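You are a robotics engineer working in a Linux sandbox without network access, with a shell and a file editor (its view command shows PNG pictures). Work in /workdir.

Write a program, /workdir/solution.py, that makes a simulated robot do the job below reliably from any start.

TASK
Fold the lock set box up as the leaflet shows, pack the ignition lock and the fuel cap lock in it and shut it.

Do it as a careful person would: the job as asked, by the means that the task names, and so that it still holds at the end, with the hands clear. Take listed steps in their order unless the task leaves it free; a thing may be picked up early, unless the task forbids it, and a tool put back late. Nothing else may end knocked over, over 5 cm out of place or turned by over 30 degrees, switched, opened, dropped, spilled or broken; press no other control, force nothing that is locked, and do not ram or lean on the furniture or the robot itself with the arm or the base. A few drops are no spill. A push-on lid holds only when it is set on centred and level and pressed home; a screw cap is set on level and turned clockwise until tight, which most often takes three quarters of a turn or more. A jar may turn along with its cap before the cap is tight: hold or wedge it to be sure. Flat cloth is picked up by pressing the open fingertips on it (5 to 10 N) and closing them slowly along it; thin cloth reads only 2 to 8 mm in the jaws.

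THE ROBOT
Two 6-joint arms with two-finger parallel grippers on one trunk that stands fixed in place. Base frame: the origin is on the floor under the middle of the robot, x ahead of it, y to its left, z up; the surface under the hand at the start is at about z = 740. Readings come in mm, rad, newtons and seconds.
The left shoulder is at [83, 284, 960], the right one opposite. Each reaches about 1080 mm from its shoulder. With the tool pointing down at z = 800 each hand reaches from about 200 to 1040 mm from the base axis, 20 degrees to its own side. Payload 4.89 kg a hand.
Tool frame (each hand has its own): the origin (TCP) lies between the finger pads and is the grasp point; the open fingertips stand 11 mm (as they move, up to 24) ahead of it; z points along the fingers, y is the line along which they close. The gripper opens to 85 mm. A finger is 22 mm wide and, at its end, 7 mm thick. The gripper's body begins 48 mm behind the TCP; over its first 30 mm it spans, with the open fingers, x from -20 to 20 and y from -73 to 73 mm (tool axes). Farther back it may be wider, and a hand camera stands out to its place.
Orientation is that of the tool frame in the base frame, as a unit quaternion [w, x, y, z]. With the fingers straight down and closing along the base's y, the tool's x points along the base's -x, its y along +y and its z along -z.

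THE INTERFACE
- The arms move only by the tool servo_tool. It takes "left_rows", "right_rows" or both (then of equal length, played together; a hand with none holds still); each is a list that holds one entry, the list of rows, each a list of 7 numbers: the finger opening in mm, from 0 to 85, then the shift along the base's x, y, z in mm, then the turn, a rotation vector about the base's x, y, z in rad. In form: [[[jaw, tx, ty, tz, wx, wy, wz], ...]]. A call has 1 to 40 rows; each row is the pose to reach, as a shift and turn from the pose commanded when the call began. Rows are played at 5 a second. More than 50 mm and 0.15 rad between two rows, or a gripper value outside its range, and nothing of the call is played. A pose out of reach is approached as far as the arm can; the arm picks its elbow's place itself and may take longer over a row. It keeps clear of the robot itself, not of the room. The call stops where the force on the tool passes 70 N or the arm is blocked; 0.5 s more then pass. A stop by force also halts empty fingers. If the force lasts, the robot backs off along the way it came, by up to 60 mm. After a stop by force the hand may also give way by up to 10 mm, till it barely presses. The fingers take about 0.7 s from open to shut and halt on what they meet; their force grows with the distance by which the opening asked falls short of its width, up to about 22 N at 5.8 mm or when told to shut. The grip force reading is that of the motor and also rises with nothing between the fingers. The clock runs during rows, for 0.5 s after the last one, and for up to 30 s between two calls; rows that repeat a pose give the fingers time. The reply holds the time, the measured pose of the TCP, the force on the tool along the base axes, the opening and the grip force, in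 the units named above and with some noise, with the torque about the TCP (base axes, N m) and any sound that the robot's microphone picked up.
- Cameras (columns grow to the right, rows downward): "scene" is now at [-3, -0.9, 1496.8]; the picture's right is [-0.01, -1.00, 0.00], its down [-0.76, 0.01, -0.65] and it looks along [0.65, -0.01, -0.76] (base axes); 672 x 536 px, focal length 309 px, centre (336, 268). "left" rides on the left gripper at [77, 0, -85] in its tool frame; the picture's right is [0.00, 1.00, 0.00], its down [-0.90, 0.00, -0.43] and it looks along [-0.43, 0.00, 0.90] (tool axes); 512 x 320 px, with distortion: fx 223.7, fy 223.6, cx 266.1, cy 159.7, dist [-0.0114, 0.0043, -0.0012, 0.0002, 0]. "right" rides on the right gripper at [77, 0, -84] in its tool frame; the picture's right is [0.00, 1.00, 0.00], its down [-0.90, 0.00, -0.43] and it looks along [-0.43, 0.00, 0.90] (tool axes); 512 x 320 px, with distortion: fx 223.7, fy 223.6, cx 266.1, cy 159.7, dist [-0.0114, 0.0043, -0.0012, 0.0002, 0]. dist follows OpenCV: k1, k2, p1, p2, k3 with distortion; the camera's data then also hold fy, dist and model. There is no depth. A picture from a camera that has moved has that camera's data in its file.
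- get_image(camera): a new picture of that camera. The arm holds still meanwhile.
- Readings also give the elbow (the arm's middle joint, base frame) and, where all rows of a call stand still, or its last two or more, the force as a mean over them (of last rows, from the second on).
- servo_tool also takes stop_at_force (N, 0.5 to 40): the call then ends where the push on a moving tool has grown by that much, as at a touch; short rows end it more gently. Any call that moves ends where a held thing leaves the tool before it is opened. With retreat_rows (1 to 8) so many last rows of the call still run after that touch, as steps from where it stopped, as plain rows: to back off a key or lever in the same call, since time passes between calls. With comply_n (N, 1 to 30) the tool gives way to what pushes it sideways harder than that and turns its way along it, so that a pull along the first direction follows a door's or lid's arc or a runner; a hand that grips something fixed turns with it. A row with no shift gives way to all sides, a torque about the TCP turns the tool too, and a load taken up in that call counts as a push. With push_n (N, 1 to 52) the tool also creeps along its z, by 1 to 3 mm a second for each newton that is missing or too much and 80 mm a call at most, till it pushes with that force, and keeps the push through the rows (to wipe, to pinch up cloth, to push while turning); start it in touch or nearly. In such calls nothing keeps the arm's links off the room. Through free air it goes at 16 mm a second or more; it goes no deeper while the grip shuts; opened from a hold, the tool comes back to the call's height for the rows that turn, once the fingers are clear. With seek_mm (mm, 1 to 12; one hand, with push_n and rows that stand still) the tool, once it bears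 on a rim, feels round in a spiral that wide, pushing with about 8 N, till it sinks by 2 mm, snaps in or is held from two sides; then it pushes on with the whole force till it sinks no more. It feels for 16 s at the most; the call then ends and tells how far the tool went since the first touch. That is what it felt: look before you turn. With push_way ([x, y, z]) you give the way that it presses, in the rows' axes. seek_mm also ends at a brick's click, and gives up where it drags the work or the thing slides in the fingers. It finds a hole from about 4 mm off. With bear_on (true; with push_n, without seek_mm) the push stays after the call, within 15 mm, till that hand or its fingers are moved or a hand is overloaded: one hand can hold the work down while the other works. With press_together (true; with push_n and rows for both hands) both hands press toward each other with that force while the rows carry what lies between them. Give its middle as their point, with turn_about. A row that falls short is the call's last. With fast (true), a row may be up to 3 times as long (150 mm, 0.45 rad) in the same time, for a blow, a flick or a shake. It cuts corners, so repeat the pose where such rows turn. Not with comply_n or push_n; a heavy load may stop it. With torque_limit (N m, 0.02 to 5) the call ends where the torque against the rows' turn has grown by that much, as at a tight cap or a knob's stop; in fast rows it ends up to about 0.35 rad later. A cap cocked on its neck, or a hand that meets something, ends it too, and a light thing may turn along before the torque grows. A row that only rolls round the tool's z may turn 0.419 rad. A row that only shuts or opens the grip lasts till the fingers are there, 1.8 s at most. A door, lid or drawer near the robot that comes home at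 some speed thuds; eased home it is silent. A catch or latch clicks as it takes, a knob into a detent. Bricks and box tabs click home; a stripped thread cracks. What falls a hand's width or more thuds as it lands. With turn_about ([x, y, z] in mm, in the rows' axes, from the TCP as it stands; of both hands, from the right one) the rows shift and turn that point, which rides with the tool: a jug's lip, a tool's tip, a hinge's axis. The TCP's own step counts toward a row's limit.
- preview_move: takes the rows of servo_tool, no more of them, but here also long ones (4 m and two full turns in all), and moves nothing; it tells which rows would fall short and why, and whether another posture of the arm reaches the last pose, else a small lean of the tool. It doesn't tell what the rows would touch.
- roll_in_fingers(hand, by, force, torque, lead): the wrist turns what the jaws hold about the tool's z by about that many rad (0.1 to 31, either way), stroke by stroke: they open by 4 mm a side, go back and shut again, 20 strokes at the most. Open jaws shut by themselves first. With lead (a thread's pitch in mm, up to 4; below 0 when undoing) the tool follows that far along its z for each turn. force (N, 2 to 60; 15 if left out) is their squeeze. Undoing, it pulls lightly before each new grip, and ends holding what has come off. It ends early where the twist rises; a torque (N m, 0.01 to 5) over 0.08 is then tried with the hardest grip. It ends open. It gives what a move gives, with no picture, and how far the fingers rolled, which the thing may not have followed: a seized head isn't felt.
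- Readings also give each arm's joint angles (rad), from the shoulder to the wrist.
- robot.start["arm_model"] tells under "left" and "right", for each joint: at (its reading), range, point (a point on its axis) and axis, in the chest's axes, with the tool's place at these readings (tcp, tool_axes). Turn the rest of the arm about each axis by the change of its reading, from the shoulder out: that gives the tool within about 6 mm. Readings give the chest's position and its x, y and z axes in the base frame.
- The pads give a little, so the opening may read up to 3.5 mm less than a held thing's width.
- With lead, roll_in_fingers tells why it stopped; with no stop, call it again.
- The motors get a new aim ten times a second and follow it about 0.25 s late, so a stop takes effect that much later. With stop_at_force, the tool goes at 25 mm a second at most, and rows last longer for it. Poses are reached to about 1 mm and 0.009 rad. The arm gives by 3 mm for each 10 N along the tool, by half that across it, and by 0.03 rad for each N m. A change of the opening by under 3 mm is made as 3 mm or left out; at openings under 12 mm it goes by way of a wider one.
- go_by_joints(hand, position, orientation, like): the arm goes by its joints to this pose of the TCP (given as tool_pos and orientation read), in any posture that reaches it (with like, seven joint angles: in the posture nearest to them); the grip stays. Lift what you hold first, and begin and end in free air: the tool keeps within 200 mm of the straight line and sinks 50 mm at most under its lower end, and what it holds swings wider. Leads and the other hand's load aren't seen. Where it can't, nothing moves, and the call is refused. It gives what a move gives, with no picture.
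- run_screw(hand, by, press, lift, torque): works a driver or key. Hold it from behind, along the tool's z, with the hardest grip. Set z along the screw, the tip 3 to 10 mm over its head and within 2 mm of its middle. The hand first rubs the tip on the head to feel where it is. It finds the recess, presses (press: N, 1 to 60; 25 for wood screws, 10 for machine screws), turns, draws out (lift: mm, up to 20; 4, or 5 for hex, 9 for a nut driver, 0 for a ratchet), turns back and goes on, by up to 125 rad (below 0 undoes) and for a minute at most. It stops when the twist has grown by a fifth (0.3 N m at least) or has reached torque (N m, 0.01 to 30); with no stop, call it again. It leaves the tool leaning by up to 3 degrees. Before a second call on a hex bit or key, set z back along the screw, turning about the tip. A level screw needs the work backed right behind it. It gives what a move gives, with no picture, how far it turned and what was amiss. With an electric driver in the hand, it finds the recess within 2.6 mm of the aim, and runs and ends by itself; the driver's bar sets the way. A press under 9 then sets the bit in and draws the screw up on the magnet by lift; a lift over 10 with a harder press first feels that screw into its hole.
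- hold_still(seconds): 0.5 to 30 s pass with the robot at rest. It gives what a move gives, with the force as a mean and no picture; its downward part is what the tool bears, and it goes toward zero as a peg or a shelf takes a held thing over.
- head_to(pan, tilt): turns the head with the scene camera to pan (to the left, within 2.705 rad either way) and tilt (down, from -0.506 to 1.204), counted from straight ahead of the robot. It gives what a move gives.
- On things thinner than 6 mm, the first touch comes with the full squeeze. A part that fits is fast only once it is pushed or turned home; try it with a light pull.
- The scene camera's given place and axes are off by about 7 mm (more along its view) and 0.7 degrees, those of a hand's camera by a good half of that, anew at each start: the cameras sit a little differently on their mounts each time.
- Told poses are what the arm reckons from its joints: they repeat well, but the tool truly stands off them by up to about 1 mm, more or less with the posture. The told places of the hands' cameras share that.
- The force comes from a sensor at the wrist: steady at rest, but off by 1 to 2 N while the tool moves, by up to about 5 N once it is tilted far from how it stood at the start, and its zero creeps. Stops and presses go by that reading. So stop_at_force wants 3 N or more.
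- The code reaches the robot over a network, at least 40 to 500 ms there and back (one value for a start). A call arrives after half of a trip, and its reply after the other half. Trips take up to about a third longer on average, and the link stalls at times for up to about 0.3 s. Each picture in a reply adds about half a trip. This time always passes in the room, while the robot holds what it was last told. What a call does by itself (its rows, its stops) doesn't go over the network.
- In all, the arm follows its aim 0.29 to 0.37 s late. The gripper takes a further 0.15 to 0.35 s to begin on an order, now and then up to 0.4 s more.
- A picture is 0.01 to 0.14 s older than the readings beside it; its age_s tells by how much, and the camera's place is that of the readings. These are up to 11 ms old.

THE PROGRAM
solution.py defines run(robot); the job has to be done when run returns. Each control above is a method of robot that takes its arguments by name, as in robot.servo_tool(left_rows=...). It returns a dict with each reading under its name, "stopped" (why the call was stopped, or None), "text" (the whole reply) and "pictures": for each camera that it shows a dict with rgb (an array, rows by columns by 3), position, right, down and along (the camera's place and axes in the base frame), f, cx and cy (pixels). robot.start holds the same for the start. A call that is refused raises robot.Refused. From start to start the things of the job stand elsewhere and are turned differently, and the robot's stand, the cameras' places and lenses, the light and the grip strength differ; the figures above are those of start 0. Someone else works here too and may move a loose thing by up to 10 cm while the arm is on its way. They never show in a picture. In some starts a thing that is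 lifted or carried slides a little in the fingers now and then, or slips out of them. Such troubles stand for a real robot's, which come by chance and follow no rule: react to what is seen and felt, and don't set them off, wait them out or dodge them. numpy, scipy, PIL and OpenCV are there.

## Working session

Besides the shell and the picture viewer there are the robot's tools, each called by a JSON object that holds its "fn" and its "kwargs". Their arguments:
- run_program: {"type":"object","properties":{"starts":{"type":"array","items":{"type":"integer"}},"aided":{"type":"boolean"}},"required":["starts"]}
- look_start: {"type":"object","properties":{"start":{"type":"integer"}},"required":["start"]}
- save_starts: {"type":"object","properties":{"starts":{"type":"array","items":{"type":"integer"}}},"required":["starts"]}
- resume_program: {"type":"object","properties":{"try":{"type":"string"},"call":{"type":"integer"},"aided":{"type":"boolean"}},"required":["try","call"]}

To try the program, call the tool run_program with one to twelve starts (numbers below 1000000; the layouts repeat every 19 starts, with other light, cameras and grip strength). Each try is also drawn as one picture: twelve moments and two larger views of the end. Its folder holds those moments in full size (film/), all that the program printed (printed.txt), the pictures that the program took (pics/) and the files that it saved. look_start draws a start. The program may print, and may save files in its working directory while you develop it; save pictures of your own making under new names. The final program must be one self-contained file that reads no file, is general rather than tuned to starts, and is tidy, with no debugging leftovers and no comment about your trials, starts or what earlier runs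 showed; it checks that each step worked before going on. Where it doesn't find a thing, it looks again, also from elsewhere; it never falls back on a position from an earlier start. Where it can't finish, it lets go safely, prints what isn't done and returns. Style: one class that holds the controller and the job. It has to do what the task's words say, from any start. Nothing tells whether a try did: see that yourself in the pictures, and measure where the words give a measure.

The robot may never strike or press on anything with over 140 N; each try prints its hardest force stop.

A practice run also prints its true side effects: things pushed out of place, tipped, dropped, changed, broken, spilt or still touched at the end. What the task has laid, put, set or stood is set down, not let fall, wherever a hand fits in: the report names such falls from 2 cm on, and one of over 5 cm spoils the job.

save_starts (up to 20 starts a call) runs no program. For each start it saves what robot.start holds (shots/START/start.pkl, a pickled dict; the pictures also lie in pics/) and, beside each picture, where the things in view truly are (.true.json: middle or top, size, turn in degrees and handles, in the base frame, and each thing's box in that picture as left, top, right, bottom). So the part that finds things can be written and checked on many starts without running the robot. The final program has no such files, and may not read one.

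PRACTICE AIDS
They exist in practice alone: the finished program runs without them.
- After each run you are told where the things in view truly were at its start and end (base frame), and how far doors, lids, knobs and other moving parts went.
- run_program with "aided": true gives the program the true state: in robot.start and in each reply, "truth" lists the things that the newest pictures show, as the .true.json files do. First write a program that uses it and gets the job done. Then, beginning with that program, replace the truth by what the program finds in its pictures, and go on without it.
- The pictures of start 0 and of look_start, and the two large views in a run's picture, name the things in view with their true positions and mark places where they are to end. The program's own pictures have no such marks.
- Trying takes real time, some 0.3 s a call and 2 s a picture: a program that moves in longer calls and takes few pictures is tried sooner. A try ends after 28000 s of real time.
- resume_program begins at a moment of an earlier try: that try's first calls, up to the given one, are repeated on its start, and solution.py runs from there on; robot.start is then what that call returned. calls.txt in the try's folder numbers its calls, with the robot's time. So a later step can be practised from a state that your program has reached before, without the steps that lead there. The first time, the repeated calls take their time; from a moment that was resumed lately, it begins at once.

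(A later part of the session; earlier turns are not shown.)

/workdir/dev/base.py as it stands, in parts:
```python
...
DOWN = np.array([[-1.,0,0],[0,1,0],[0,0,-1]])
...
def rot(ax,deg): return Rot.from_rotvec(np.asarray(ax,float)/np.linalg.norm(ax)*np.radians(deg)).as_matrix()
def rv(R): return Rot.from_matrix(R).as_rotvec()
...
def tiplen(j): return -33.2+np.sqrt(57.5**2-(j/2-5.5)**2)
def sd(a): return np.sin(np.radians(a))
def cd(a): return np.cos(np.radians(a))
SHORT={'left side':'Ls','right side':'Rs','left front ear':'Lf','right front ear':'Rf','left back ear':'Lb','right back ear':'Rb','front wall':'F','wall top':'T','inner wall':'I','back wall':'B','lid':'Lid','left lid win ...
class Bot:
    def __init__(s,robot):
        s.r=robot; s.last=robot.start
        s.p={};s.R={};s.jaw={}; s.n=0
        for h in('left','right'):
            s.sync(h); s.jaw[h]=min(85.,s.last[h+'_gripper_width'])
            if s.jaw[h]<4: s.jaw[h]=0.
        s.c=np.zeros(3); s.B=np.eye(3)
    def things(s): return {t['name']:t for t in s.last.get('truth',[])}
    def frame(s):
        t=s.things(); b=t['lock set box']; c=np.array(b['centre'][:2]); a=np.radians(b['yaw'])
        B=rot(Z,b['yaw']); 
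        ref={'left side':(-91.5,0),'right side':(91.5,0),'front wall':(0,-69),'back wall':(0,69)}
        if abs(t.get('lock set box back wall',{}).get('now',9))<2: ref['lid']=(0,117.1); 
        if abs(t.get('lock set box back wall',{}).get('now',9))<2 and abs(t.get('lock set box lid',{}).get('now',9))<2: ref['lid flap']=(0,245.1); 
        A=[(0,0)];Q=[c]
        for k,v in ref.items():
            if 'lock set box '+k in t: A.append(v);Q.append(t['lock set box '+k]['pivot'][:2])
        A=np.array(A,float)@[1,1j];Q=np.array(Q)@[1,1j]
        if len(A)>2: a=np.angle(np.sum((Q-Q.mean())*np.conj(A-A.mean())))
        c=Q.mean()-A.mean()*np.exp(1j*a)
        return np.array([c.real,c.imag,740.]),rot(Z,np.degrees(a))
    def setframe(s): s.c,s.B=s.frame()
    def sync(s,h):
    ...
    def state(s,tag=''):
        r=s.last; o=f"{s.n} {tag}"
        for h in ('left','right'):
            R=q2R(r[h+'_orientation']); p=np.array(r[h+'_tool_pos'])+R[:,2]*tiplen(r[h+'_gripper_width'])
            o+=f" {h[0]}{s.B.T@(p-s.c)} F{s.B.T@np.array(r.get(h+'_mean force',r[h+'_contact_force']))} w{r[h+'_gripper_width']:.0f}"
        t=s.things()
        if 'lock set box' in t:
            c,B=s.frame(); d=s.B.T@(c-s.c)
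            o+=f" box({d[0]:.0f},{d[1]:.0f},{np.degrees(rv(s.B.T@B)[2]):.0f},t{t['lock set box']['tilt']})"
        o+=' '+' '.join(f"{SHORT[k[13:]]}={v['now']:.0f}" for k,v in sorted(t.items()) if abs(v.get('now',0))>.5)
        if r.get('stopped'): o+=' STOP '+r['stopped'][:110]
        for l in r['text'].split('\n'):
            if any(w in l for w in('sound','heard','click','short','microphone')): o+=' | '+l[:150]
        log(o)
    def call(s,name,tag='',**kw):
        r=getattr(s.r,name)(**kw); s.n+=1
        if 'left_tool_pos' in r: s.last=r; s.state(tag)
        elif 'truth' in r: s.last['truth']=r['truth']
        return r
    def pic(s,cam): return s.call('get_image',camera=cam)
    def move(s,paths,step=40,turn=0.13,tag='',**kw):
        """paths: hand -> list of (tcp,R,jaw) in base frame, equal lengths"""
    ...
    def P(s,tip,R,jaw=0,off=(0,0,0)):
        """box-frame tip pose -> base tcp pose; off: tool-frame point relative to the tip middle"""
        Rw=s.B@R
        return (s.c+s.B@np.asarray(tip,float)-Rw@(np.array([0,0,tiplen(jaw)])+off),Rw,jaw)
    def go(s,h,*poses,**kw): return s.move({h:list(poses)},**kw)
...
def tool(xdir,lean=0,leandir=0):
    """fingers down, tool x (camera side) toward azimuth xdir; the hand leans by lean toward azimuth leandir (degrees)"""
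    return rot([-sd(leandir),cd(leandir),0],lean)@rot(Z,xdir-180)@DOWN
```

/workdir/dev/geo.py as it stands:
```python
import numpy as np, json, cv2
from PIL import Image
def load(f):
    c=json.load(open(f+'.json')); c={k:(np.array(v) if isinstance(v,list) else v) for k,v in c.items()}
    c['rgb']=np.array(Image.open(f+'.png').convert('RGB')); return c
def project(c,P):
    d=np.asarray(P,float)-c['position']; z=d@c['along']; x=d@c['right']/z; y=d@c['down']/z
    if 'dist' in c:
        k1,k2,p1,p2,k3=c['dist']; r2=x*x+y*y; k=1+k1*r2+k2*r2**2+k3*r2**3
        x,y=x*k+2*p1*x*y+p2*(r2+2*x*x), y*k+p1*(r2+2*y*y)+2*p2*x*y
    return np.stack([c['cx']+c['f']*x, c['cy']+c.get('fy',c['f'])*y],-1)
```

```bash
cd /workdir; cat $(ls -d runs/* | tail -1)/log.txt | sed 's/ l\[.*w0 r/ r/'
```

```text
0  l[-197.4  -42.   318.6] F[0. 0. 0.] w85 r[329.6 109.4 292.1] F[0. 0. 0.] w85 box(0,0,0,t0) 
1  r[159.9   0.3 119.7] F[-0.3 -0.1  0.3] w0 box(0,0,0,t0) 
2  r[160.3  -0.3   9.9] F[-1.  -0.4 -0.4] w0 box(-0,0,0,t0) 
3  r[154.2  -0.3   0.4] F[-0.   0.1  0.2] w0 box(-0,0,0,t0) 
4  r[148.7  -0.1   0.3] F[12.   0.1  1.9] w0 box(-1,1,-0,t0) 
5  r[126.6   0.2  40.6] F[10.7 -2.6 10.5] w0 box(-2,1,-0,t0) Rs=57
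6 rel r[164.3  -0.6  11.5] F[-1.2  0.   0.2] w0 box(-2,1,-0,t0) Rs=25
7  r[104.9  -0.   38.4] F[2.8 0.5 0.6] w0 box(-2,1,-0,t0) Rs=86
8 fold r[86.  -0.2 34.9] F[2.1 1.3 1.6] w0 box(-2,1,-0,t0) Rs=115
9 rel r[134.8  -0.5  26.6] F[-1.1 -0.7  0.3] w0 box(-2,1,-0,t0) Rs=58
10 fold r[86.7 -0.6 34.3] F[3.2 0.2 1.4] w0 box(-2,1,-0,t0) Rs=115
11 rel r[135.1  -0.3  27.1] F[-0.7 -0.5  0.3] w0 box(-2,1,-0,t0) Rs=60
12 fold r[86.3 -0.4 34.9] F[ 2.9 -0.6  2.4] w0 box(-2,1,-0,t0) Rs=114
13  r[86.5 -0.2 34.8] F[ 2.  -0.5  1.9] w0 box(-2,1,-0,t0) Rs=114
14 rel r[134.8  -0.2  27.5] F[-1.1 -0.2 -0.1] w0 box(-2,1,-0,t0) Rs=67
15 fold r[73.7 -0.4 24.7] F[ 7.5 -1.9  9.4] w0 box(-2,1,-0,t0) Rb=-10 Rf=-10 Rs=141
16 rel r[135.4  -0.1  27.2] F[-0.8 -0.3 -0.2] w0 box(-2,1,-0,t0) Rb=-1 Rf=-1 Rs=74
17 fold r[70.7 -0.3 20.9] F[12.6 -3.  21.5] w0 box(-2,1,-0,t0) Rb=-29 Rf=-29 Rs=148
18 rel r[138.3  -0.5  24. ] F[-1.  -0.  -0.5] w0 box(-2,1,-0,t0) Rb=-23 Rf=-23 Rs=82
19 fold r[67.4 -0.3 13.6] F[ 7.8 -3.7 23.9] w0 box(-2,1,-0,t0) Rb=-78 Rf=-78 Rs=161
20 rel r[136.6  -0.1  25.9] F[-0.5  0.2  0.2] w0 box(-2,1,-0,t0) Rb=-38 Rf=-38 Rs=88
21 fold r[67.2 -0.4 13.6] F[ 7.8 -4.8 23.6] w0 box(-2,1,-0,t0) Rb=-78 Rf=-78 Rs=161
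22  r[67.1 -0.3 13.6] F[ 7.9 -3.2 23.3] w0 box(-2,1,-0,t0) Rb=-79 Rf=-79 Rs=161
23 rel r[136.9  -0.2  25.9] F[-1.1 -0.3  0. ] w0 box(-2,1,-0,t0) Rb=-44 Rf=-44 Rs=96
25  r[160.3  -0.3  90.1] F[-0.1 -0.  -0.9] w0 box(-2,1,-0,t0) Rb=-44 Rf=-44 Rs=96
26  r[160.6 200.1  90.4] F[-0.3 -0.2 -0.1] w0 box(-2,1,-0,t0) Rb=-44 Rf=-44 Rs=96
29  r[146.8 199.8   9.8] F[0.1 0.  0.6] w0 box(-2,1,-0,t0) Rb=-44 Rf=-44 Rs=96
30  r[141.4 200.    0.8] F[-0.1 -0.3 -0.3] w0 box(-2,1,-0,t0) Rb=-44 Rf=-44 Rs=96
31  r[135.4 200.9   0.7] F[10.2  1.4  1.4] w0 box(-3,2,-0,t0) Rb=-44 Rf=-44 Rs=96
32  r[118.6 200.8  32.7] F[11.2 -0.6  8.5] w0 box(-4,2,-0,t0) Rb=-44 Rf=-44 Rw=52 Rs=96
33 rel r[151.6 199.6   9.6] F[-0.6  0.1  0.6] w0 box(-4,2,-0,t0) Rb=-44 Rf=-44 Rw=22 Rs=96
34  r[100.5 199.8  29.5] F[ 3.6  0.4 -0.1] w0 box(-4,2,-0,t0) Rb=-44 Rf=-44 Rw=83 Rs=96
35 fold r[ 86.6 200.2  28.2] F[2.9 0.1 3.1] w0 box(-4,2,-0,t0) Rb=-44 Rf=-44 Rw=109 Rs=96
36 rel r[124.8 199.8  20.3] F[-0.9 -0.1  0.1] w0 box(-4,2,-0,t0) Rb=-44 Rf=-44 Rw=55 Rs=96
37 fold r[ 86.5 199.8  27.6] F[2.5 0.  3.5] w0 box(-4,2,-0,t0) Rb=-44 Rf=-44 Rw=110 Rs=96
38 rel r[125.1 199.7  20.7] F[-0.6 -0.2  0. ] w0 box(-4,2,-0,t0) Rb=-44 Rf=-44 Rw=58 Rs=96
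39 fold r[ 85.8 199.8  28. ] F[ 2.5 -0.1  1.8] w0 box(-4,2,-0,t0) Rb=-44 Rf=-44 Rw=111 Rs=96
40  r[ 85.6 199.9  27.9] F[2.3 0.2 1.7] w0 box(-4,2,-0,t0) Rb=-44 Rf=-44 Rw=111 Rs=96
41 rel r[124.7 200.   20.6] F[-0.2  0.7  0.4] w0 box(-4,2,-0,t0) Rb=-44 Rf=-44 Rw=65 Rs=96
42 fold r[ 74.3 200.1  19.3] F[1.4 0.8 3.6] w0 box(-4,2,-0,t0) Rb=-44 Rf=-44 Rw=142 Rs=96
43 rel r[124.8 200.   20.2] F[-0.2  0.   0. ] w0 box(-4,2,-0,t0) Rb=-44 Rf=-44 Rw=73 Rs=96
44 fold r[ 70.9 199.9  12.4] F[0.6 1.3 4. ] w0 box(-4,2,-0,t0) Rb=-44 Rf=-44 Rw=158 Rs=96
45 rel r[127.3 199.7  17.7] F[-0.5 -0.1  0.1] w0 box(-4,2,-0,t0) Rb=-44 Rf=-44 Rw=82 Rs=96
46 fold r[ 69.2 200.    6.3] F[-1.   0.6  3.5] w0 box(-4,2,-0,t0) Rb=-44 Rf=-44 Rw=172 Rs=95
47 rel r[126.5 200.   19.6] F[-0.5 -0.4  0.5] w0 box(-4,2,-0,t0) Rb=-44 Rf=-44 Rw=90 Rs=95
48 fold r[ 69.5 199.8   6.6] F[-0.7  0.4  3.4] w0 box(-4,3,-0,t0) Rb=-44 Rf=-44 Rw=171 Rs=95
49  r[ 69.5 199.8   6.4] F[-1.1  0.6  3.2] w0 box(-4,3,-0,t0) Rb=-44 Rf=-44 Rw=172 Rs=95
50 rel r[126.6 199.8  19.3] F[-1.   0.3  0.4] w0 box(-4,3,-0,t0) Rb=-44 Rf=-44 Rw=102 Rs=95
52  r[147.6 200.1  89.9] F[0.1 0.1 0. ] w0 box(-4,2,-0,t0) Rb=-44 Rf=-44 Rw=102 Rs=95
53  r[147.4 200.   89.7] F[-0.   0.4 -0.3] w0 box(-4,2,-0,t0) Rb=-44 Rf=-44 Rw=102 Rs=95
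```

```bash
cd /workdir; python3 - <<'E'
import sys,json
sys.path.insert(0,'dev')
from geo import *
ims=[]
for i in range(19):
    c=load(f'shots/{i}/pics/000_scene'); s=4
    yy,xx=np.meshgrid(np.arange(760,-760,-s),np.arange(1300,300,-s))
    m=project(c,np.stack([xx,yy,xx*0+740],-1)).astype('f4')
    im=cv2.remap(c['rgb'],m[...,0],m[...,1],cv2.INTER_LINEAR)
    for x in range(400,1300,100):
        cv2.putText(im,str(x),(0,(1300-x)//s+4),0,.3,(255,255,0))
        for y in range(-600,700,100): cv2.circle(im,((760-y)//s,(1300-x)//s),0 if y else 1,(255,0,0),-1)
    cv2.putText(im,str(i),(180,14),0,.5,(255,0,0),2)
    ims.append(im)
    t=[x for cam in('scene','left','right') for x in json.load(open(f'shots/{i}/pics/000_{cam}.true.json'))['things'] if 'lock' not in x['name']]
    print(i,{x['name']:(x.get('centre'),x.get('yaw'),x.get('size')) for x in t})
ims.append(ims[0]*0)
Image.fromarray(np.vstack([np.hstack(ims[k:k+4]) for k in range(0,20,4)])).save('v/a.png')
E
```

```text
0 {}
1 {}
2 {}
3 {}
4 {}
5 {}
6 {}
7 {}
8 {}
9 {}
10 {}
11 {}
12 {}
13 {}
14 {}
15 {}
16 {}
17 {}
18 {}
```

View /workdir/v/a.png

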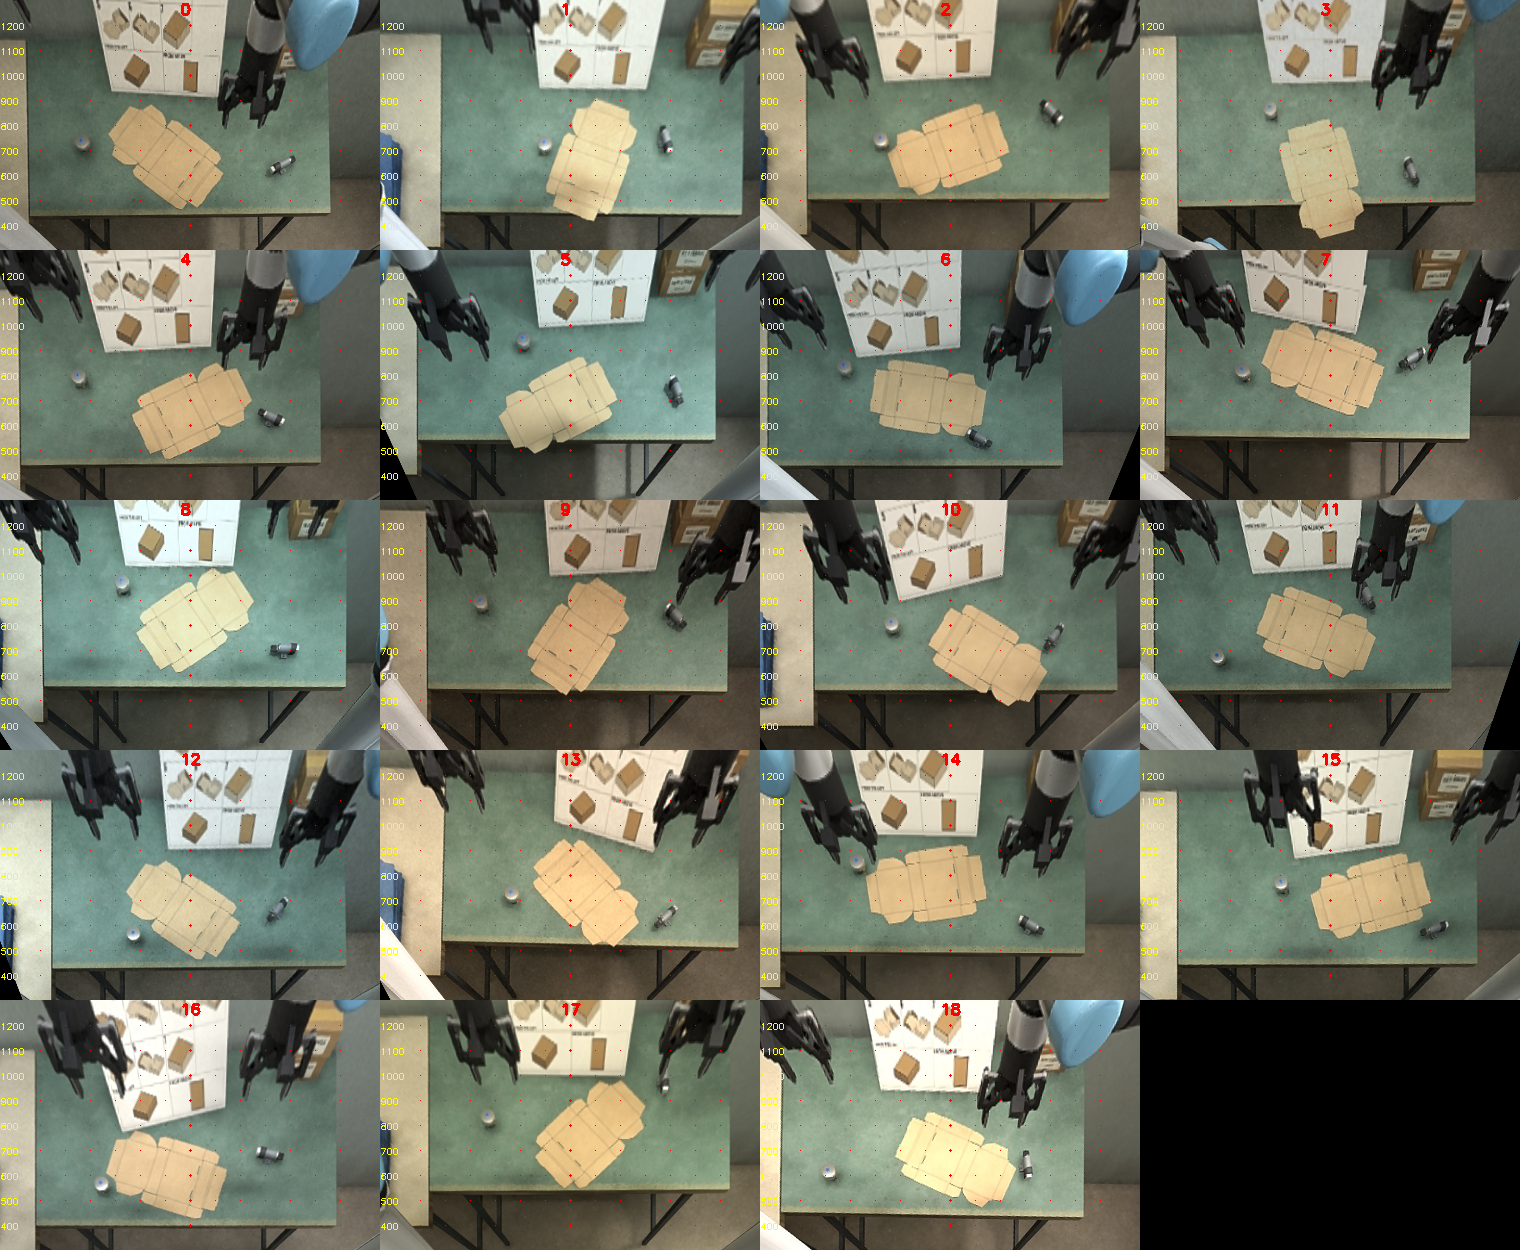

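```bash
cd /workdir; cat > dev/exp.py <<'E'
def run(robot):
    b=Bot(robot); b.setframe(); b.state()
    b.go('left',(np.array([550,400,1000.]),DOWN,0))
    R=tool(180)
    b.go('right',b.P((0,45,100),R,85),b.P((0,45,12),R,85))
    b.go('right',b.P((0,45,-1),R,85),step=3)
    c0,B0=b.c.copy(),b.B.copy(); a0=np.degrees(rv(B0)[2]); c1=np.array([590,-40,740.])
    for k in range(4):
        P=[]
        for t in np.linspace(k/4,(k+1)/4,6)[1:]:
            b.c=c0+(c1-c0)*t; b.B=rot(Z,a0*(1-t)); P.append(b.P((0,45,-1),R,85))
        b.go('right',*P)
    b.go('right',b.P((0,45,20),R,85),step=5)
    b.go('right',b.P((0,0,100),R,0)); b.pic('right'); b.setframe()
    RL=tool(180,30,90); RR=tool(180)
    b.go('right',b.P((-160,-20,100),RR))
    b.go('left',b.P((0,100,120),RL))
    u0,v0,L=91.5,-10,48.5
    s=-1
    def E(a,r,dz=0): return b.P((s*(u0+r*cd(a)),v0,1.5+r*sd(a)-1.5*cd(a)-dz),RR,off=(-11,0,0))
    def G(a):
        if a<=90: return b.P((s*(u0+L*cd(a)+1.5*sd(a)),v0,1.5+L*sd(a)-12),RR,off=(-11,0,0))
        r=L-12
        return b.P((s*(u0+r*cd(a)+1.5*sd(a)),v0,1.5+r*sd(a)-1.5*cd(a)),RR,off=(-11,0,0))
    b.move({'left':[b.P((0,20,15),RL)],'right':[b.P((s*(u0+L+20),v0,10),RR)]})
    b.move({'left':[b.P((0,20,-7),RL)],'right':[b.P((s*(u0+L+14),v0,0),RR)]},step=4)
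    b.go('right',E(0,L-7),step=2)
    b.go('right',*[E(a,L-7) for a in range(5,61,5)])
    b.go('right',E(55,L+6),E(45,L+14),E(10,L+14),step=5,tag='rel')
    b.go('right',*[G(a) for a in range(30,91,10)])
    for top,wait in ((135,0),(135,5),(135,10),(135,15),(135,30),(135,60)):
        b.go('right',*[G(a) for a in list(range(60,top,10))+[top]],tag='fold')
        while wait: b.call('hold_still',seconds=min(wait,30)); wait-=min(wait,30)
        b.go('right',*[G(a) for a in list(range(top,40,-10))],tag='rel')
    b.call('hold_still',seconds=30);b.call('hold_still',seconds=30)
    b.pic('scene')
E
cat dev/base.py dev/exp.py > solution.py
```

```text
(no output)
```

{"fn": "run_program", "kwargs": {"starts": [0], "aided": true}}

```text
start 0: the program ran to its end; ended at 262 s after 39 calls; force stops 0; side effects: set box is still touched; picture: runs/008_start0/film.png
truly, at the start (base frame, mm): lock set box middle [642.0, 36.0, 741.0], turned -38.0 degrees; ignition lock middle [626.0, -381.0, 757.0], turned 118.0 degrees; lock set box inside top [643.0, 37.0, 743.0], turned -38.0 degrees; fuel cap lock middle [712.0, 395.0, 756.0], turned 177.0 degrees; lock set box inner wall middle [550.0, -80.0, 741.0], turned to 0.0 degrees (shut 90.0, open 0.0); lock set box wall top middle [567.0, -59.0, 741.0], turned to -0.0 degrees (shut 90.0, open 0.0); lock set box front wall middle [584.0, -37.0, 741.0], turned to -0.0 degrees (shut 90.0, open 0.0); lock set box right front ear middle [674.0, -110.0, 741.0], turned to -0.0 degrees (shut 90.0, open 0.0); lock set box left front ear middle [493.0, 33.0, 741.0], turned to -0.0 degrees (shut 90.0, open 0.0); lock set box right side middle [733.0, -36.0, 741.0], turned to 0.0 degrees (shut 90.0,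 open 0.0); lock set box left side middle [551.0, 108.0, 741.0], turned to 0.0 degrees (shut 90.0, open 0.0); lock set box left lid wing middle [674.0, 245.0, 741.0], turned to 0.0 degrees (shut 90.0, open 0.0); lock set box lid flap middle [807.0, 243.0, 741.0], turned to 0.0 degrees (shut 90.0, open 0.0); lock set box back wall middle [700.0, 109.0, 741.0], turned to -0.0 degrees (shut 90.0, open 0.0); lock set box left back ear middle [609.0, 180.0, 741.0], turned to 0.0 degrees (shut 90.0, open 0.0); lock set box lid middle [755.0, 178.0, 741.0], turned to -0.0 degrees (shut 90.0, open 0.0)
truly, at the end (base frame, mm): lock set box middle [596.0, -6.0, 741.0], turned -24.0 degrees; lock set box inside top [597.0, -4.0, 743.0], turned -24.0 degrees; fuel cap lock middle [712.0, 395.0, 756.0], turned 177.0 degrees; lock set box left side middle [508.0, 34.0, 765.0], turned to 76.6 degrees (shut 90.0, open 0.0); lock set box back wall middle [635.0, 79.0, 741.0], turned to 0.1 degrees (shut 90.0, open 0.0); lock set box left front ear middle [469.0, -53.0, 765.0], turned to 0.0 degrees (shut 90.0, open 0.0); lock set box left back ear middle [546.0, 118.0, 765.0], turned to 0.1 degrees (shut 90.0, open 0.0); lock set box right side middle [702.0, -54.0, 742.0], turned to 0.3 degrees (shut 90.0, open 0.0); lock set box front wall middle [558.0, -91.0, 742.0], turned to 0.1 degrees (shut 90.0, open 0.0); lock set box right back ear middle [740.0, 31.0, 742.0], turned to 0.2 degrees (shut 90.0, open 0.0); lock set box lid middle [671.0, 159.0, 742.0], turned to -0.1 degrees (shut 90.0, open 0.0); lock set box wall top middle [547.0, -116.0, 742.0], turned to -0.0 degrees (shut 90.0, open 0.0); lock set box right front ear middle [662.0, -140.0, 742.0], turned to -0.0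 degrees (shut 90.0, open 0.0); lock set box inner wall middle [535.0, -140.0, 742.0], turned to -0.0 degrees (shut 90.0, open 0.0); lock set box left lid wing middle [576.0, 205.0, 742.0], turned to 0.0 degrees (shut 90.0, open 0.0); lock set box right lid wing middle [768.0, 119.0, 742.0], turned to 0.0 degrees (shut 90.0, open 0.0)
truly, parts that move: lock set box inner wall turns from 90 (shut) to 0 (open) degrees: 0 at the start, 0 to 0 on the way, -0 at the end; lock set box wall top turns from 90 (shut) to 0 (open) degrees: -0 at the start, -0 to -0 on the way, -0 at the end; lock set box front wall turns from 90 (shut) to 0 (open) degrees: -0 at the start, -0 to 0.2 on the way, 0.1 at the end; lock set box right front ear turns from 90 (shut) to 0 (open) degrees: -0 at the start, -0 to -0 on the way, -0 at the end; lock set box left front ear turns from 90 (shut) to 0 (open) degrees: -0 at the start, -0 to -0 on the way, 0 at the end; lock set box right side turns from 90 (shut) to 0 (open) degrees: 0 at the start, 0 to 0.3 on the way, 0.3 at the end; lock set box left side turns from 90 (shut) to 0 (open) degrees: 0 at the start, 0 to 129.2 on the way, 76.6 at the end; lock set box left lid wing turns from 90 (shut) to 0 (open) degrees: 0 at the start, 0 to 0 on the way, 0 at the end
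```

```bash
cd /workdir; cat $(ls -d runs/* | tail -1)/log.txt | sed 's/ l\[.*w0 r/ r/'
```

```text
0  l[-188.2  302.2  327.4] F[0. 0. 0.] w85 r[  37.7 -214.3  243.9] F[0. 0. 0.] w85 box(0,0,0,t0) 
1  r[  37.6 -214.3  243.9] F[-0.2  0.1  0.1] w85 box(0,0,0,t0) 
2  r[-0.5 45.5 12.2] F[0.2 0.1 0.3] w85 box(0,0,-0,t0) 
3  r[-0.5 45.4  2.8] F[-0.8 -1.8  8. ] w86 box(0,0,-0,t0) 
4  r[ 0.7 46.2  2.6] F[0.9 2.5 4.8] w86 box(-1,11,-6,t0) 
5  r[ 0.9 46.   2.7] F[2.  1.9 5.6] w86 box(1,21,-13,t0) 
6  r[ 1.4 46.1  2.6] F[1.9 2.6 5.2] w86 box(2,29,-19,t0) 
7  r[ 1.4 46.   2.5] F[1.8 1.9 6.5] w86 box(4,35,-25,t0) 
8  r[ 0.1 45.3 20.1] F[ 0.4  0.7 -0.1] w85 box(3,35,-25,t0) 
9  r[-0.4  0.1 99.8] F[-0.1  0.3  0.1] w0 box(3,35,-25,t0) 
11  r[-160.2  -20.   100.1] F[0.2 0.5 0.1] w0 box(0,0,0,t0) 
12  r[-159.8  -20.1  100. ] F[0.6 0.5 0.3] w0 box(0,-0,-0,t0) 
13  r[-160.3   -9.6    9.5] F[-0.3  0.6  0.4] w0 box(0,0,0,t0) 
14  r[-154.1  -10.     0.4] F[-0.3  0.3  0.5] w0 box(0,0,0,t0) 
15  r[-147.8   -9.9    0.3] F[-10.5  -1.3   3.6] w0 box(3,0,0,t0) 
16  r[-127.5   -9.9   39.1] F[-10.1  -2.5   7.2] w0 box(3,1,0,t0) Ls=54
17 rel r[-164.2   -9.5   11. ] F[-0.   0.1  0.5] w0 box(3,1,0,t0) Ls=24
18  r[-105.    -9.9   39. ] F[-3.7  1.1  1. ] w0 box(3,1,0,t0) Ls=84
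19 fold r[-78.6  -9.3  29.9] F[-2.6  1.6  2.7] w0 box(3,1,0,t0) Ls=128
20 rel r[-138.6   -9.9   24.1] F[-0.1  0.2  0.7] w0 box(3,1,0,t0) Ls=66
21 fold r[-78.3  -9.6  29.6] F[-1.9  1.7  3. ] w0 box(3,1,0,t0) Ls=128
22  r[-78.5  -9.9  29.5] F[-1.5  1.2  2.7] w0 box(3,1,0,t0) Ls=128
23 rel r[-138.7  -10.    23.7] F[0.5 0.2 0.6] w0 box(3,1,0,t0) Ls=75
24 fold r[-78.3  -9.9  29.2] F[-1.9  0.5  2.6] w0 box(3,1,0,t0) Ls=129
25  r[-78.3  -9.9  29.2] F[-1.8  0.3  2.6] w0 box(3,1,0,t0) Ls=129
26 rel r[-138.5   -9.9   23.9] F[ 0.1 -0.   0.3] w0 box(3,1,0,t0) Ls=76
27 fold r[-78.4 -10.   29.1] F[-2.3 -1.   2. ] w0 box(3,1,0,t0) Ls=129
28  r[-78.3  -9.6  29.1] F[-2.1 -0.7  1.5] w0 box(3,1,0,t0) Ls=129
29 rel r[-138.   -10.4   24. ] F[0.1 0.3 0.5] w0 box(3,1,0,t0) Ls=77
30 fold r[-78.3 -10.   29.2] F[-2.4 -0.1  1.5] w0 box(3,1,0,t0) Ls=129
31  r[-78.3  -9.9  29.2] F[-1.7 -0.1  1.3] w0 box(3,1,0,t0) Ls=129
32 rel r[-138.6   -9.9   24.1] F[ 0.6  0.5 -0.3] w0 box(3,1,0,t0) Ls=77
33 fold r[-78.4  -9.7  29.2] F[-2.2  0.4  1.6] w0 box(3,1,0,t0) Ls=129
34  r[-78.3  -9.7  29.2] F[-2.2 -0.1  1.5] w0 box(3,1,0,t0) Ls=129
35  r[-78.3  -9.8  29.2] F[-2.  -0.2  1.6] w0 box(3,1,0,t0) Ls=129
36 rel r[-138.3   -9.9   24.2] F[0.2 0.7 0. ] w0 box(3,1,0,t0) Ls=77
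37  r[-138.3   -9.9   24.3] F[0.4 0.6 0. ] w0 box(3,1,1,t0) Ls=77
38  r[-138.3   -9.9   24.3] F[0.4 0.6 0.1] w0 box(3,1,1,t0) Ls=77
```

```bash
cd /workdir; cat > dev/exp.py <<'E'
def run(robot):
    b=Bot(robot); b.setframe(); b.state()
    def W(p,R): return (np.asarray(p,float)-R[:,2]*tiplen(0),R,0)
    R=DOWN; RL=tool(180,10,90); RR=tool(180,10,-90)
    for depth in (3,8):
        b.setframe()
        m=b.c+b.B@[0,45,0]; a0=np.degrees(rv(b.B)[2]); turn=(-a0+90)%180-90
        if depth==8: turn=40
        goal=np.array([690,0,740.])
        def pts(t,z):
            d=rot(Z,turn*(t-.5))@Y*110; c=m+(goal-m)*t+Z*z
            return W(c+d,RL),W(c-d,RR)
        def both(L,**kw): b.move({'left':[x[0] for x in L],'right':[x[1] for x in L]},**kw)
        both([pts(0,80),pts(0,12)]); b.pic('left')
        both([pts(0,5-depth)],step=3)
        c0,B0=b.c.copy(),b.B.copy()
        for k in range(3):
            t=(k+1)/3
            b.B=rot(Z,turn*t)@B0; b.c=m+(goal-m)*t-b.B@[0,45,0]
            both([pts(t,5-depth) for t in np.linspace(k/3,(k+1)/3,6)[1:]])
        both([pts(1,60)]); b.pic('left')
    b.setframe()
    b.go('left',W([600,350,950],DOWN))
    R=b.B.T@DOWN
    b.go('right',b.P((0,0,60),R),b.P((0,0,10),R)); b.go('right',b.P((0,0,-2),R),step=3); b.pic('right')
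    for k in range(3):
        b.c=b.c+[0,-20,0]; b.go('right',b.P((0,0,-2),R),step=5)
E
cat dev/base.py dev/exp.py > solution.py
```

```text
(no output)
```

{"fn": "run_program", "kwargs": {"starts": [9], "aided": true}}

```text
start 9: the program ran to its end; ended at 36 s after 23 calls; force stops 0; side effects: set box is still touched; picture: runs/009_start9/film.png
truly, at the start (base frame, mm): lock set box middle [712.0, -3.0, 741.0], turned -124.0 degrees; ignition lock middle [821.0, -410.0, 757.0], turned 44.0 degrees; lock set box inside top [713.0, -4.0, 743.0], turned -124.0 degrees; fuel cap lock middle [859.0, 348.0, 756.0], turned -99.0 degrees; lock set box left front ear middle [697.0, 146.0, 741.0], turned to -0.0 degrees (shut 90.0, open 0.0); lock set box left side middle [776.0, 93.0, 741.0], turned to 0.0 degrees (shut 90.0, open 0.0); lock set box inner wall middle [589.0, 78.0, 741.0], turned to 0.0 degrees (shut 90.0, open 0.0); lock set box wall top middle [611.0, 64.0, 741.0], turned to -0.0 degrees (shut 90.0, open 0.0); lock set box front wall middle [634.0, 48.0, 741.0], turned to -0.0 degrees (shut 90.0, open 0.0); lock set box left back ear middle [853.0, 42.0, 741.0], turned to 0.0 degrees (shut 90.0, open 0.0); lock set box right side middle [648.0, -100.0, 741.0], turned to 0.0 degrees (shut 90.0, open 0.0); lock set box right back ear middle [725.0, -151.0, 741.0], turned to 0.0 degrees (shut 90.0, open 0.0); lock set box right front ear middle [569.0, -47.0, 741.0], turned to -0.0 degrees (shut 90.0, open 0.0); lock set box back wall middle [790.0, -55.0, 741.0], turned to -0.0 degrees (shut 90.0, open 0.0); lock set box right lid wing middle [808.0, -192.0, 741.0], turned to 0.0 degrees (shut 90.0, open 0.0);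 lock set box left lid wing middle [923.0, -17.0, 741.0], turned to 0.0 degrees (shut 90.0, open 0.0)
truly, at the end (base frame, mm): lock set box middle [679.0, -14.0, 741.0], turned -117.0 degrees; lock set box inside top [681.0, -15.0, 743.0], turned -117.0 degrees; fuel cap lock middle [859.0, 348.0, 756.0], turned -99.0 degrees; lock set box back wall middle [762.0, -57.0, 741.0], turned to 0.0 degrees (shut 90.0, open 0.0); lock set box right side middle [626.0, -117.0, 742.0], turned to 0.2 degrees (shut 90.0, open 0.0); lock set box front wall middle [596.0, 29.0, 741.0], turned to -0.0 degrees (shut 90.0, open 0.0); lock set box right back ear middle [709.0, -159.0, 742.0], turned to 0.1 degrees (shut 90.0, open 0.0); lock set box wall top middle [572.0, 41.0, 742.0], turned to -0.0 degrees (shut 90.0, open 0.0); lock set box left side middle [732.0, 89.0, 742.0], turned to 0.1 degrees (shut 90.0, open 0.0); lock set box right front ear middle [542.0, -73.0, 742.0], turned to 0.1 degrees (shut 90.0, open 0.0); lock set box inner wall middle [548.0, 53.0, 742.0], turned to -0.0 degrees (shut 90.0, open 0.0); lock set box left back ear middle [814.0, 46.0, 742.0], turned to 0.1 degrees (shut 90.0, open 0.0); lock set box left front ear middle [648.0, 132.0, 742.0], turned to 0.0 degrees (shut 90.0, open 0.0); lock set box lid middle [840.0, -97.0, 741.0], turned to -0.0 degrees (shut 90.0, open 0.0); lock set box right lid wing middle [795.0, -192.0, 742.0], turned to 0.2 degrees (shut 90.0, open 0.0); lock set box left lid wing middle [891.0, -5.0, 742.0], turned to 0.1 degrees (shut 90.0, open 0.0)
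truly, parts that move: lock set box left front ear turns from 90 (shut) to 0 (open) degrees: -0 at the start, -0 to -0 on the way, 0 at the end; lock set box left side turns from 90 (shut) to 0 (open) degrees: 0 at the start, 0 to 0.1 on the way, 0.1 at the end; lock set box inner wall turns from 90 (shut) to 0 (open) degrees: 0 at the start, 0 to 0 on the way, -0 at the end; lock set box wall top turns from 90 (shut) to 0 (open) degrees: -0 at the start, -0 to -0 on the way, -0 at the end; lock set box front wall turns from 90 (shut) to 0 (open) degrees: -0 at the start, -0 to -0 on the way, -0 at the end; lock set box left back ear turns from 90 (shut) to 0 (open) degrees: 0 at the start, 0 to 0.1 on the way, 0.1 at the end; lock set box right side turns from 90 (shut) to 0 (open) degrees: 0 at the start, 0 to 0.2 on the way, 0.2 at the end; lock set box right back ear turns from 90 (shut) to 0 (open) degrees: 0 at the start, 0 to 0.1 on the way, 0.1 at the end
```

```bash
cd /workdir; cat $(ls -d runs/* | tail -1)/log.txt
```

```text
0  l[-210.8 -156.5  234.8] F[0. 0. 0.] w85 r[340.3  34.1 299.4] F[0. 0. 0.] w85 box(0,0,0,t0) 
1  l[-51.6 -51.5  12. ] F[ 0.1 -0.7  0.6] w0 r[ 52.  141.7  12.4] F[0.7 0.6 0. ] w0 box(0,0,-0,t0) 
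3  l[-51.7 -51.8   2.6] F[-0.  -0.5  2.9] w0 r[ 52.  141.4   3.1] F[0.8 0.2 2.6] w0 box(0,0,-0,t0) 
4  l[-52.  -51.8   2.4] F[ 2.1 -1.4  3.4] w0 r[ 51.8 142.    3.3] F[-0.8  1.5  2.7] w0 box(2,13,14,t0) 
5  l[-51.9 -52.    2.5] F[ 2.  -0.4  3.7] w0 r[ 52.3 141.7   3.4] F[-1.1  1.5  1.9] w0 box(-3,23,27,t0) 
6  l[-51.3 -51.7   2.6] F[ 2.3 -1.1  3.6] w0 r[ 51.6 142.    3.2] F[-1.6  1.8  2.2] w0 box(-10,29,40,t0) 
7  l[-51.8 -51.6  59.4] F[ 0.8 -0.2  0. ] w0 r[ 52.4 142.1  59.8] F[-0.4  1.2 -0.6] w0 box(-10,29,40,t0) 
9  l[-95.1  -9.7  11.8] F[-0.3 -0.7  0.9] w0 r[ 95.8 100.   12.2] F[0.3 0.3 0.5] w0 box(0,0,-0,t0) 
11  l[-95.5  -9.6   2.2] F[ 1.3 -2.3  8.9] w0 r[95.6 99.9  2.8] F[ 3.7 -1.3 11.8] w0 box(0,0,-0,t0) 
12  l[-96.2  -7.2   2.3] F[-2.6  4.3  9.4] w0 r[96.  98.3  2.9] F[ 3.8 -4.2 13.7] w0 box(-9,9,-7,t0) 
13  l[-96.4  -7.2   2.3] F[-1.8  5.3 10.3] w0 r[96.5 99.3  2.9] F[ 5.4 -2.9 13.1] w0 box(-15,19,-13,t0) 
14  l[-96.4  -7.1   2.3] F[-3.   4.4 10.1] w0 r[96.8 99.5  2.9] F[ 5.9 -3.3 12.7] w0 box(-19,30,-19,t0) 
15  l[-95.3 -10.   59.4] F[-0.1 -0.4  0.1] w0 r[95.5 98.8 59.6] F[ 0.6  0.  -0.2] w0 box(-19,29,-18,t0) 
17  l[-252.5 -223.   210.4] F[ 0.5 -0.2  0.1] w0 r[ 87.  102.2  59.9] F[ 0.8  0.6 -0.3] w0 box(0,0,-0,t0) 
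18  l[-252.8 -223.   210.2] F[ 0.5 -0.4 -0.3] w0 r[-0.3 -0.3  9.8] F[-0.4 -0.   0.2] w0 box(0,0,0,t0) 
19  l[-252.8 -223.3  210.3] F[ 1.1 -0.1 -0.4] w0 r[-0.5  0.1  2.6] F[ 2.2 -1.8  9.1] w0 box(0,0,0,t0) 
21  l[-270.6 -232.7  210.3] F[ 0.9 -0.3 -0.4] w0 r[-2.9 -0.7  2.7] F[-3.6 -2.4  9.1] w0 box(-9,-4,0,t0) 
22  l[-288.2 -242.1  210.3] F[ 0.9 -0.6 -0.3] w0 r[-2.7 -0.   2.6] F[-3.7 -3.1  9.3] w0 box(-16,-7,0,t0) 
23  l[-305.9 -251.5  210.2] F[ 0.5 -0.4 -0.4] w0 r[-2.4 -0.7  2.6] F[-4.4 -2.7  9.3] w0 box(-22,-10,1,t0) 
```

```bash
cd /workdir; python3 - <<'E'
s=open('dev/base.py').read()
s=s.replace("""        return np.array([c.real,c.imag,740.]),rot(Z,np.degrees(a))
""","""        B=rot(Z,np.degrees(a))
        return np.array([c.real,c.imag,740.]),B@np.diag([s.m,1,1])
""")
s=s.replace("s.c=np.zeros(3); s.B=np.eye(3)","""s.c=np.zeros(3); s.B=np.eye(3); s.m=1
        if 'truth' in s.last:
            s.m=1 if abs(s.things()['lock set box']['yaw'])<=90 else -1
        s.L,s.F=('left','right') if s.m>0 else ('right','left')""")
s=s.replace("Rw=s.B@R\n","Rw=s.B@R@np.diag([1,s.m,1])\n")
s=s.replace("np.array([0,0,tiplen(jaw)])+off)","np.array([off[0],off[1]*s.m,off[2]+tiplen(jaw)]))")
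s=s.replace("for h in ('left','right'):\n            R=q2R","for h in (s.L,s.F):\n            R=q2R").replace('{h[0]}{s.B.T','{"L" if h==s.L else "F"}{s.B.T')
s=s.replace("o+=' '+' '.join(f\"{SHORT","s.ang={**getattr(s,'ang',{}),**{SHORT[k[13:]]:v['now'] for k,v in t.items() if 'now' in v}}\n        o+=' '+' '.join(f\"{SHORT")
open('dev/base.py','w').write(s)
E
cat > dev/ops.py <<'E'
def place(b,edge,yc):
    b.setframe(); c0,B0=b.c.copy(),b.B.copy()
    B1=np.diag([1.,b.m,1]); c1=np.array([np.clip(edge+135,570,700),yc,740.])
    turn=np.degrees(rv(B1@B0.T)[2]); v=30
    sl=1 if (rot(Z,turn/2)@B0[:,0])[1]>0 else -1
    mid=np.array([0,50,0.]); m0,m1=c0+B0@mid,c1+B1@mid
    def poses(t,gap,z):
        b.B=rot(Z,turn*t)@B0; b.c=m0+(m1-m0)*t-b.B@mid
        return {h:b.P((s*(140+gap),v,z),tool(180),off=(s*11,0,0)) for h,s in (('left',sl),('right',-sl))}
    def both(L,**kw): b.move({h:[x[h] for x in L] for h in L[0]},**kw)
    both([poses(0,10,120),poses(0,10,12)]); both([poses(0,10,.3),poses(0,-1.5,.3)],step=4)
    both([poses(t,-1.5,.3) for t in np.linspace(0,1,25)])
    both([poses(1,8,.3),poses(1,8,10)],step=4);both([poses(1,8,140)])
    b.pic('left');b.pic('right');b.setframe();b.state('placed')
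def hold(b,h,p,R,depth=9):
    b.go(h,b.P((p[0],p[1],90),R),b.P((p[0],p[1],14),R)); b.go(h,b.P((p[0],p[1],4-depth),R),step=4,tag='hold')
def fold(b,h,c,d,L,top,R,half,dwell=6,inter=8):
    """hinge point c (a,b), outward direction d"""
    c=np.array([c[0],c[1],1.5]); d=np.array([d[0],d[1],0.])
    off=-half*(R.T@d); off[2]=0
    def Q(x,z): return b.P(c+d*x+Z*z,R,off=off)
    def E(a,r): return Q(r*cd(a),r*sd(a)-1.5*cd(a))
    def G(a):
        if a<=90: return Q(L*cd(a)+1.5*sd(a),L*sd(a)-12)
        r=L-12
        return Q(r*cd(a)+1.5*sd(a),r*sd(a)-1.5*cd(a))
    b.go(h,Q(L+8,90),Q(L+8,8)); b.go(h,Q(L+4,-1.5),E(0,L-inter),step=3,tag='push')
    b.go(h,*[E(a,L-inter) for a in range(5,61,5)],tag='lift')
    b.go(h,E(55,L+6),E(45,L+14),E(10,L+14),step=8,tag='rel')
    b.go(h,*[G(a) for a in list(range(30,top,8))+[top]],tag='fold')
    if dwell: b.call('hold_still',seconds=dwell)
    b.go(h,*[G(a) for a in list(range(top,60,-10))],Q(L*.5+8,90),tag='rel')
def ear(b,h,s,e,top,dwell=4):
    R=tool(180); c=np.array([s*94,e*65.5,14.]); r=42
    def G(be,extra=0):
        d=np.array([-s*sd(be),e*cd(be),0]); n=np.array([s*cd(be),e*sd(be),0])
        return b.P(c+r*d+n*(1.5+extra+11*abs(n[0])+14*abs(n[1])),R)
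    def up(P): return (P[0]+Z*60,)+P[1:]
    b.go(h,up(G(0,18)),G(0,18))
    for k in (0,1,2):
        b.go(h,*[G(be) for be in np.linspace(top*k/3,top*(k+1)/3,7)[1:]],tag='ear')
    if dwell: b.call('hold_still',seconds=dwell)
    b.go(h,*[G(be) for be in np.linspace(top,60,8)],up(G(60,5)),tag='rel')
E
cat > dev/exp.py <<'E'
def run(robot):
    b=Bot(robot); b.setframe(); b.state()
    for h,y in (('left',200),('right',-200)): b.go(h,(np.array([600,y,950.]),DOWN,0))
    place(b,450,-40)
    L,F=b.L,b.F
    b.move({F:[b.P((0,-200,140),tool(180))],L:[b.P((0,150,140),tool(180,35,90))]})
    hold(b,L,(0,25),tool(180,35,90),12)
    for s in (-1,1): fold(b,F,(s*91.5,-25),(s,0),48.5,142,tool(180),11)
    b.pic(F)
    for s in (1,-1): ear(b,F,s,-1,150)
    b.pic(F)
    b.go(F,b.P((0,-160,120),tool(180,35,-90)))
    b.go(L,b.P((0,25,14),tool(180,35,90)),b.P((0,80,120),tool(180,35,90)),b.P((0,140,120),tool(180)))
    hold(b,F,(0,-25),tool(180,35,-90),8)
    b.pic(L)
    for s in (1,-1): ear(b,L,s,1,150)
    b.go(L,b.P((0,160,120),tool(180,35,90)))
    b.go(F,b.P((0,-25,14),tool(180,35,-90)),b.P((0,-60,120),tool(180,35,-90)),b.P((0,-140,120),tool(180)))
    b.pic(F);b.pic(L);b.pic('scene')
    b.call('hold_still',seconds=.5)
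E
cat dev/base.py dev/ops.py dev/exp.py > solution.py
```

```text
(no output)
```

{"fn": "run_program", "kwargs": {"starts": [0], "aided": true}}

```text
start 0: the program ran to its end; ended at 166 s after 63 calls; force stops 0; side effects: none; picture: runs/010_start0/film.png
truly, at the start (base frame, mm): lock set box middle [642.0, 36.0, 741.0], turned -38.0 degrees; ignition lock middle [626.0, -381.0, 757.0], turned 118.0 degrees; lock set box inside top [643.0, 37.0, 743.0], turned -38.0 degrees; fuel cap lock middle [712.0, 395.0, 756.0], turned 177.0 degrees; lock set box inner wall middle [550.0, -80.0, 741.0], turned to 0.0 degrees (shut 90.0, open 0.0); lock set box wall top middle [567.0, -59.0, 741.0], turned to -0.0 degrees (shut 90.0, open 0.0); lock set box front wall middle [584.0, -37.0, 741.0], turned to -0.0 degrees (shut 90.0, open 0.0); lock set box right front ear middle [674.0, -110.0, 741.0], turned to -0.0 degrees (shut 90.0, open 0.0); lock set box left front ear middle [493.0, 33.0, 741.0], turned to -0.0 degrees (shut 90.0, open 0.0); lock set box right side middle [733.0, -36.0, 741.0], turned to 0.0 degrees (shut 90.0, open 0.0); lock set box left side middle [551.0, 108.0, 741.0], turned to 0.0 degrees (shut 90.0, open 0.0); lock set box left lid wing middle [674.0, 245.0, 741.0], turned to 0.0 degrees (shut 90.0, open 0.0); lock set box lid flap middle [807.0, 243.0, 741.0], turned to 0.0 degrees (shut 90.0, open 0.0); lock set box back wall middle [700.0, 109.0, 741.0], turned to -0.0 degrees (shut 90.0, open 0.0); lock set box left back ear middle [609.0, 180.0, 741.0], turned to 0.0 degrees (shut 90.0, open 0.0); lock set box lid middle [755.0, 178.0, 741.0], turned to -0.0 degrees (shut 90.0, open 0.0)
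truly, at the end (base frame, mm): lock set box middle [586.0, -39.0, 741.0], turned 0.0 degrees; ignition lock middle [626.0, -381.0, 757.0], turned 118.0 degrees; lock set box inside top [586.0, -38.0, 743.0], turned 0.0 degrees; fuel cap lock middle [712.0, 395.0, 756.0], turned 177.0 degrees; lock set box lid middle [587.0, 142.0, 742.0], turned to -0.2 degrees (shut 90.0, open 0.0); lock set box inner wall middle [584.0, -187.0, 742.0], turned to -0.0 degrees (shut 90.0, open 0.0); lock set box wall top middle [585.0, -160.0, 742.0], turned to 0.0 degrees (shut 90.0, open 0.0); lock set box right front ear middle [653.0, -109.0, 771.0], turned to 84.3 degrees (shut 90.0, open 0.0); lock set box front wall middle [585.0, -133.0, 742.0], turned to 0.0 degrees (shut 90.0, open 0.0); lock set box left front ear middle [517.0, -107.0, 771.0], turned to 84.2 degrees (shut 90.0, open 0.0); lock set box back wall middle [586.0, 54.0, 742.0], turned to 0.1 degrees (shut 90.0, open 0.0); lock set box lid flap middle [588.0, 225.0, 742.0], turned to 0.0 degrees (shut 90.0, open 0.0); lock set box left back ear middle [516.0, 29.0, 771.0], turned to 85.0 degrees (shut 90.0, open 0.0); lock set box right back ear middle [656.0, 29.0, 770.0], turned to 83.1 degrees (shut 90.0, open 0.0); lock set box left lid wing middle [482.0, 146.0, 742.0], turned to 0.1 degrees (shut 90.0, open 0.0); lock set box right lid wing middle [692.0, 144.0, 742.0], turned to 0.0 degrees (shut 90.0, open 0.0)
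truly, parts that move: lock set box inner wall turns from 90 (shut) to 0 (open) degrees: 0 at the start, 0 to 0 on the way, -0 at the end; lock set box wall top turns from 90 (shut) to 0 (open) degrees: -0 at the start, -0 to -0 on the way, 0 at the end; lock set box front wall turns from 90 (shut) to 0 (open) degrees: -0 at the start, -0 to 0.3 on the way, 0 at the end; lock set box right front ear turns from 90 (shut) to 0 (open) degrees: -0 at the start, -5.5 to 145.3 on the way, 84.3 at the end; lock set box left front ear turns from 90 (shut) to 0 (open) degrees: -0 at the start, -0.3 to 145.1 on the way, 84.2 at the end; lock set box right side turns from 90 (shut) to 0 (open) degrees: 0 at the start, -0.2 to 137.2 on the way, 78.7 at the end; lock set box left side turns from 90 (shut) to 0 (open) degrees: 0 at the start, -0.1 to 134.3 on the way, 77.1 at the end; lock set box left lid wing turns from 90 (shut) to 0 (open) degrees: 0 at the start, 0 to 0.1 on the way, 0.1 at the end
```

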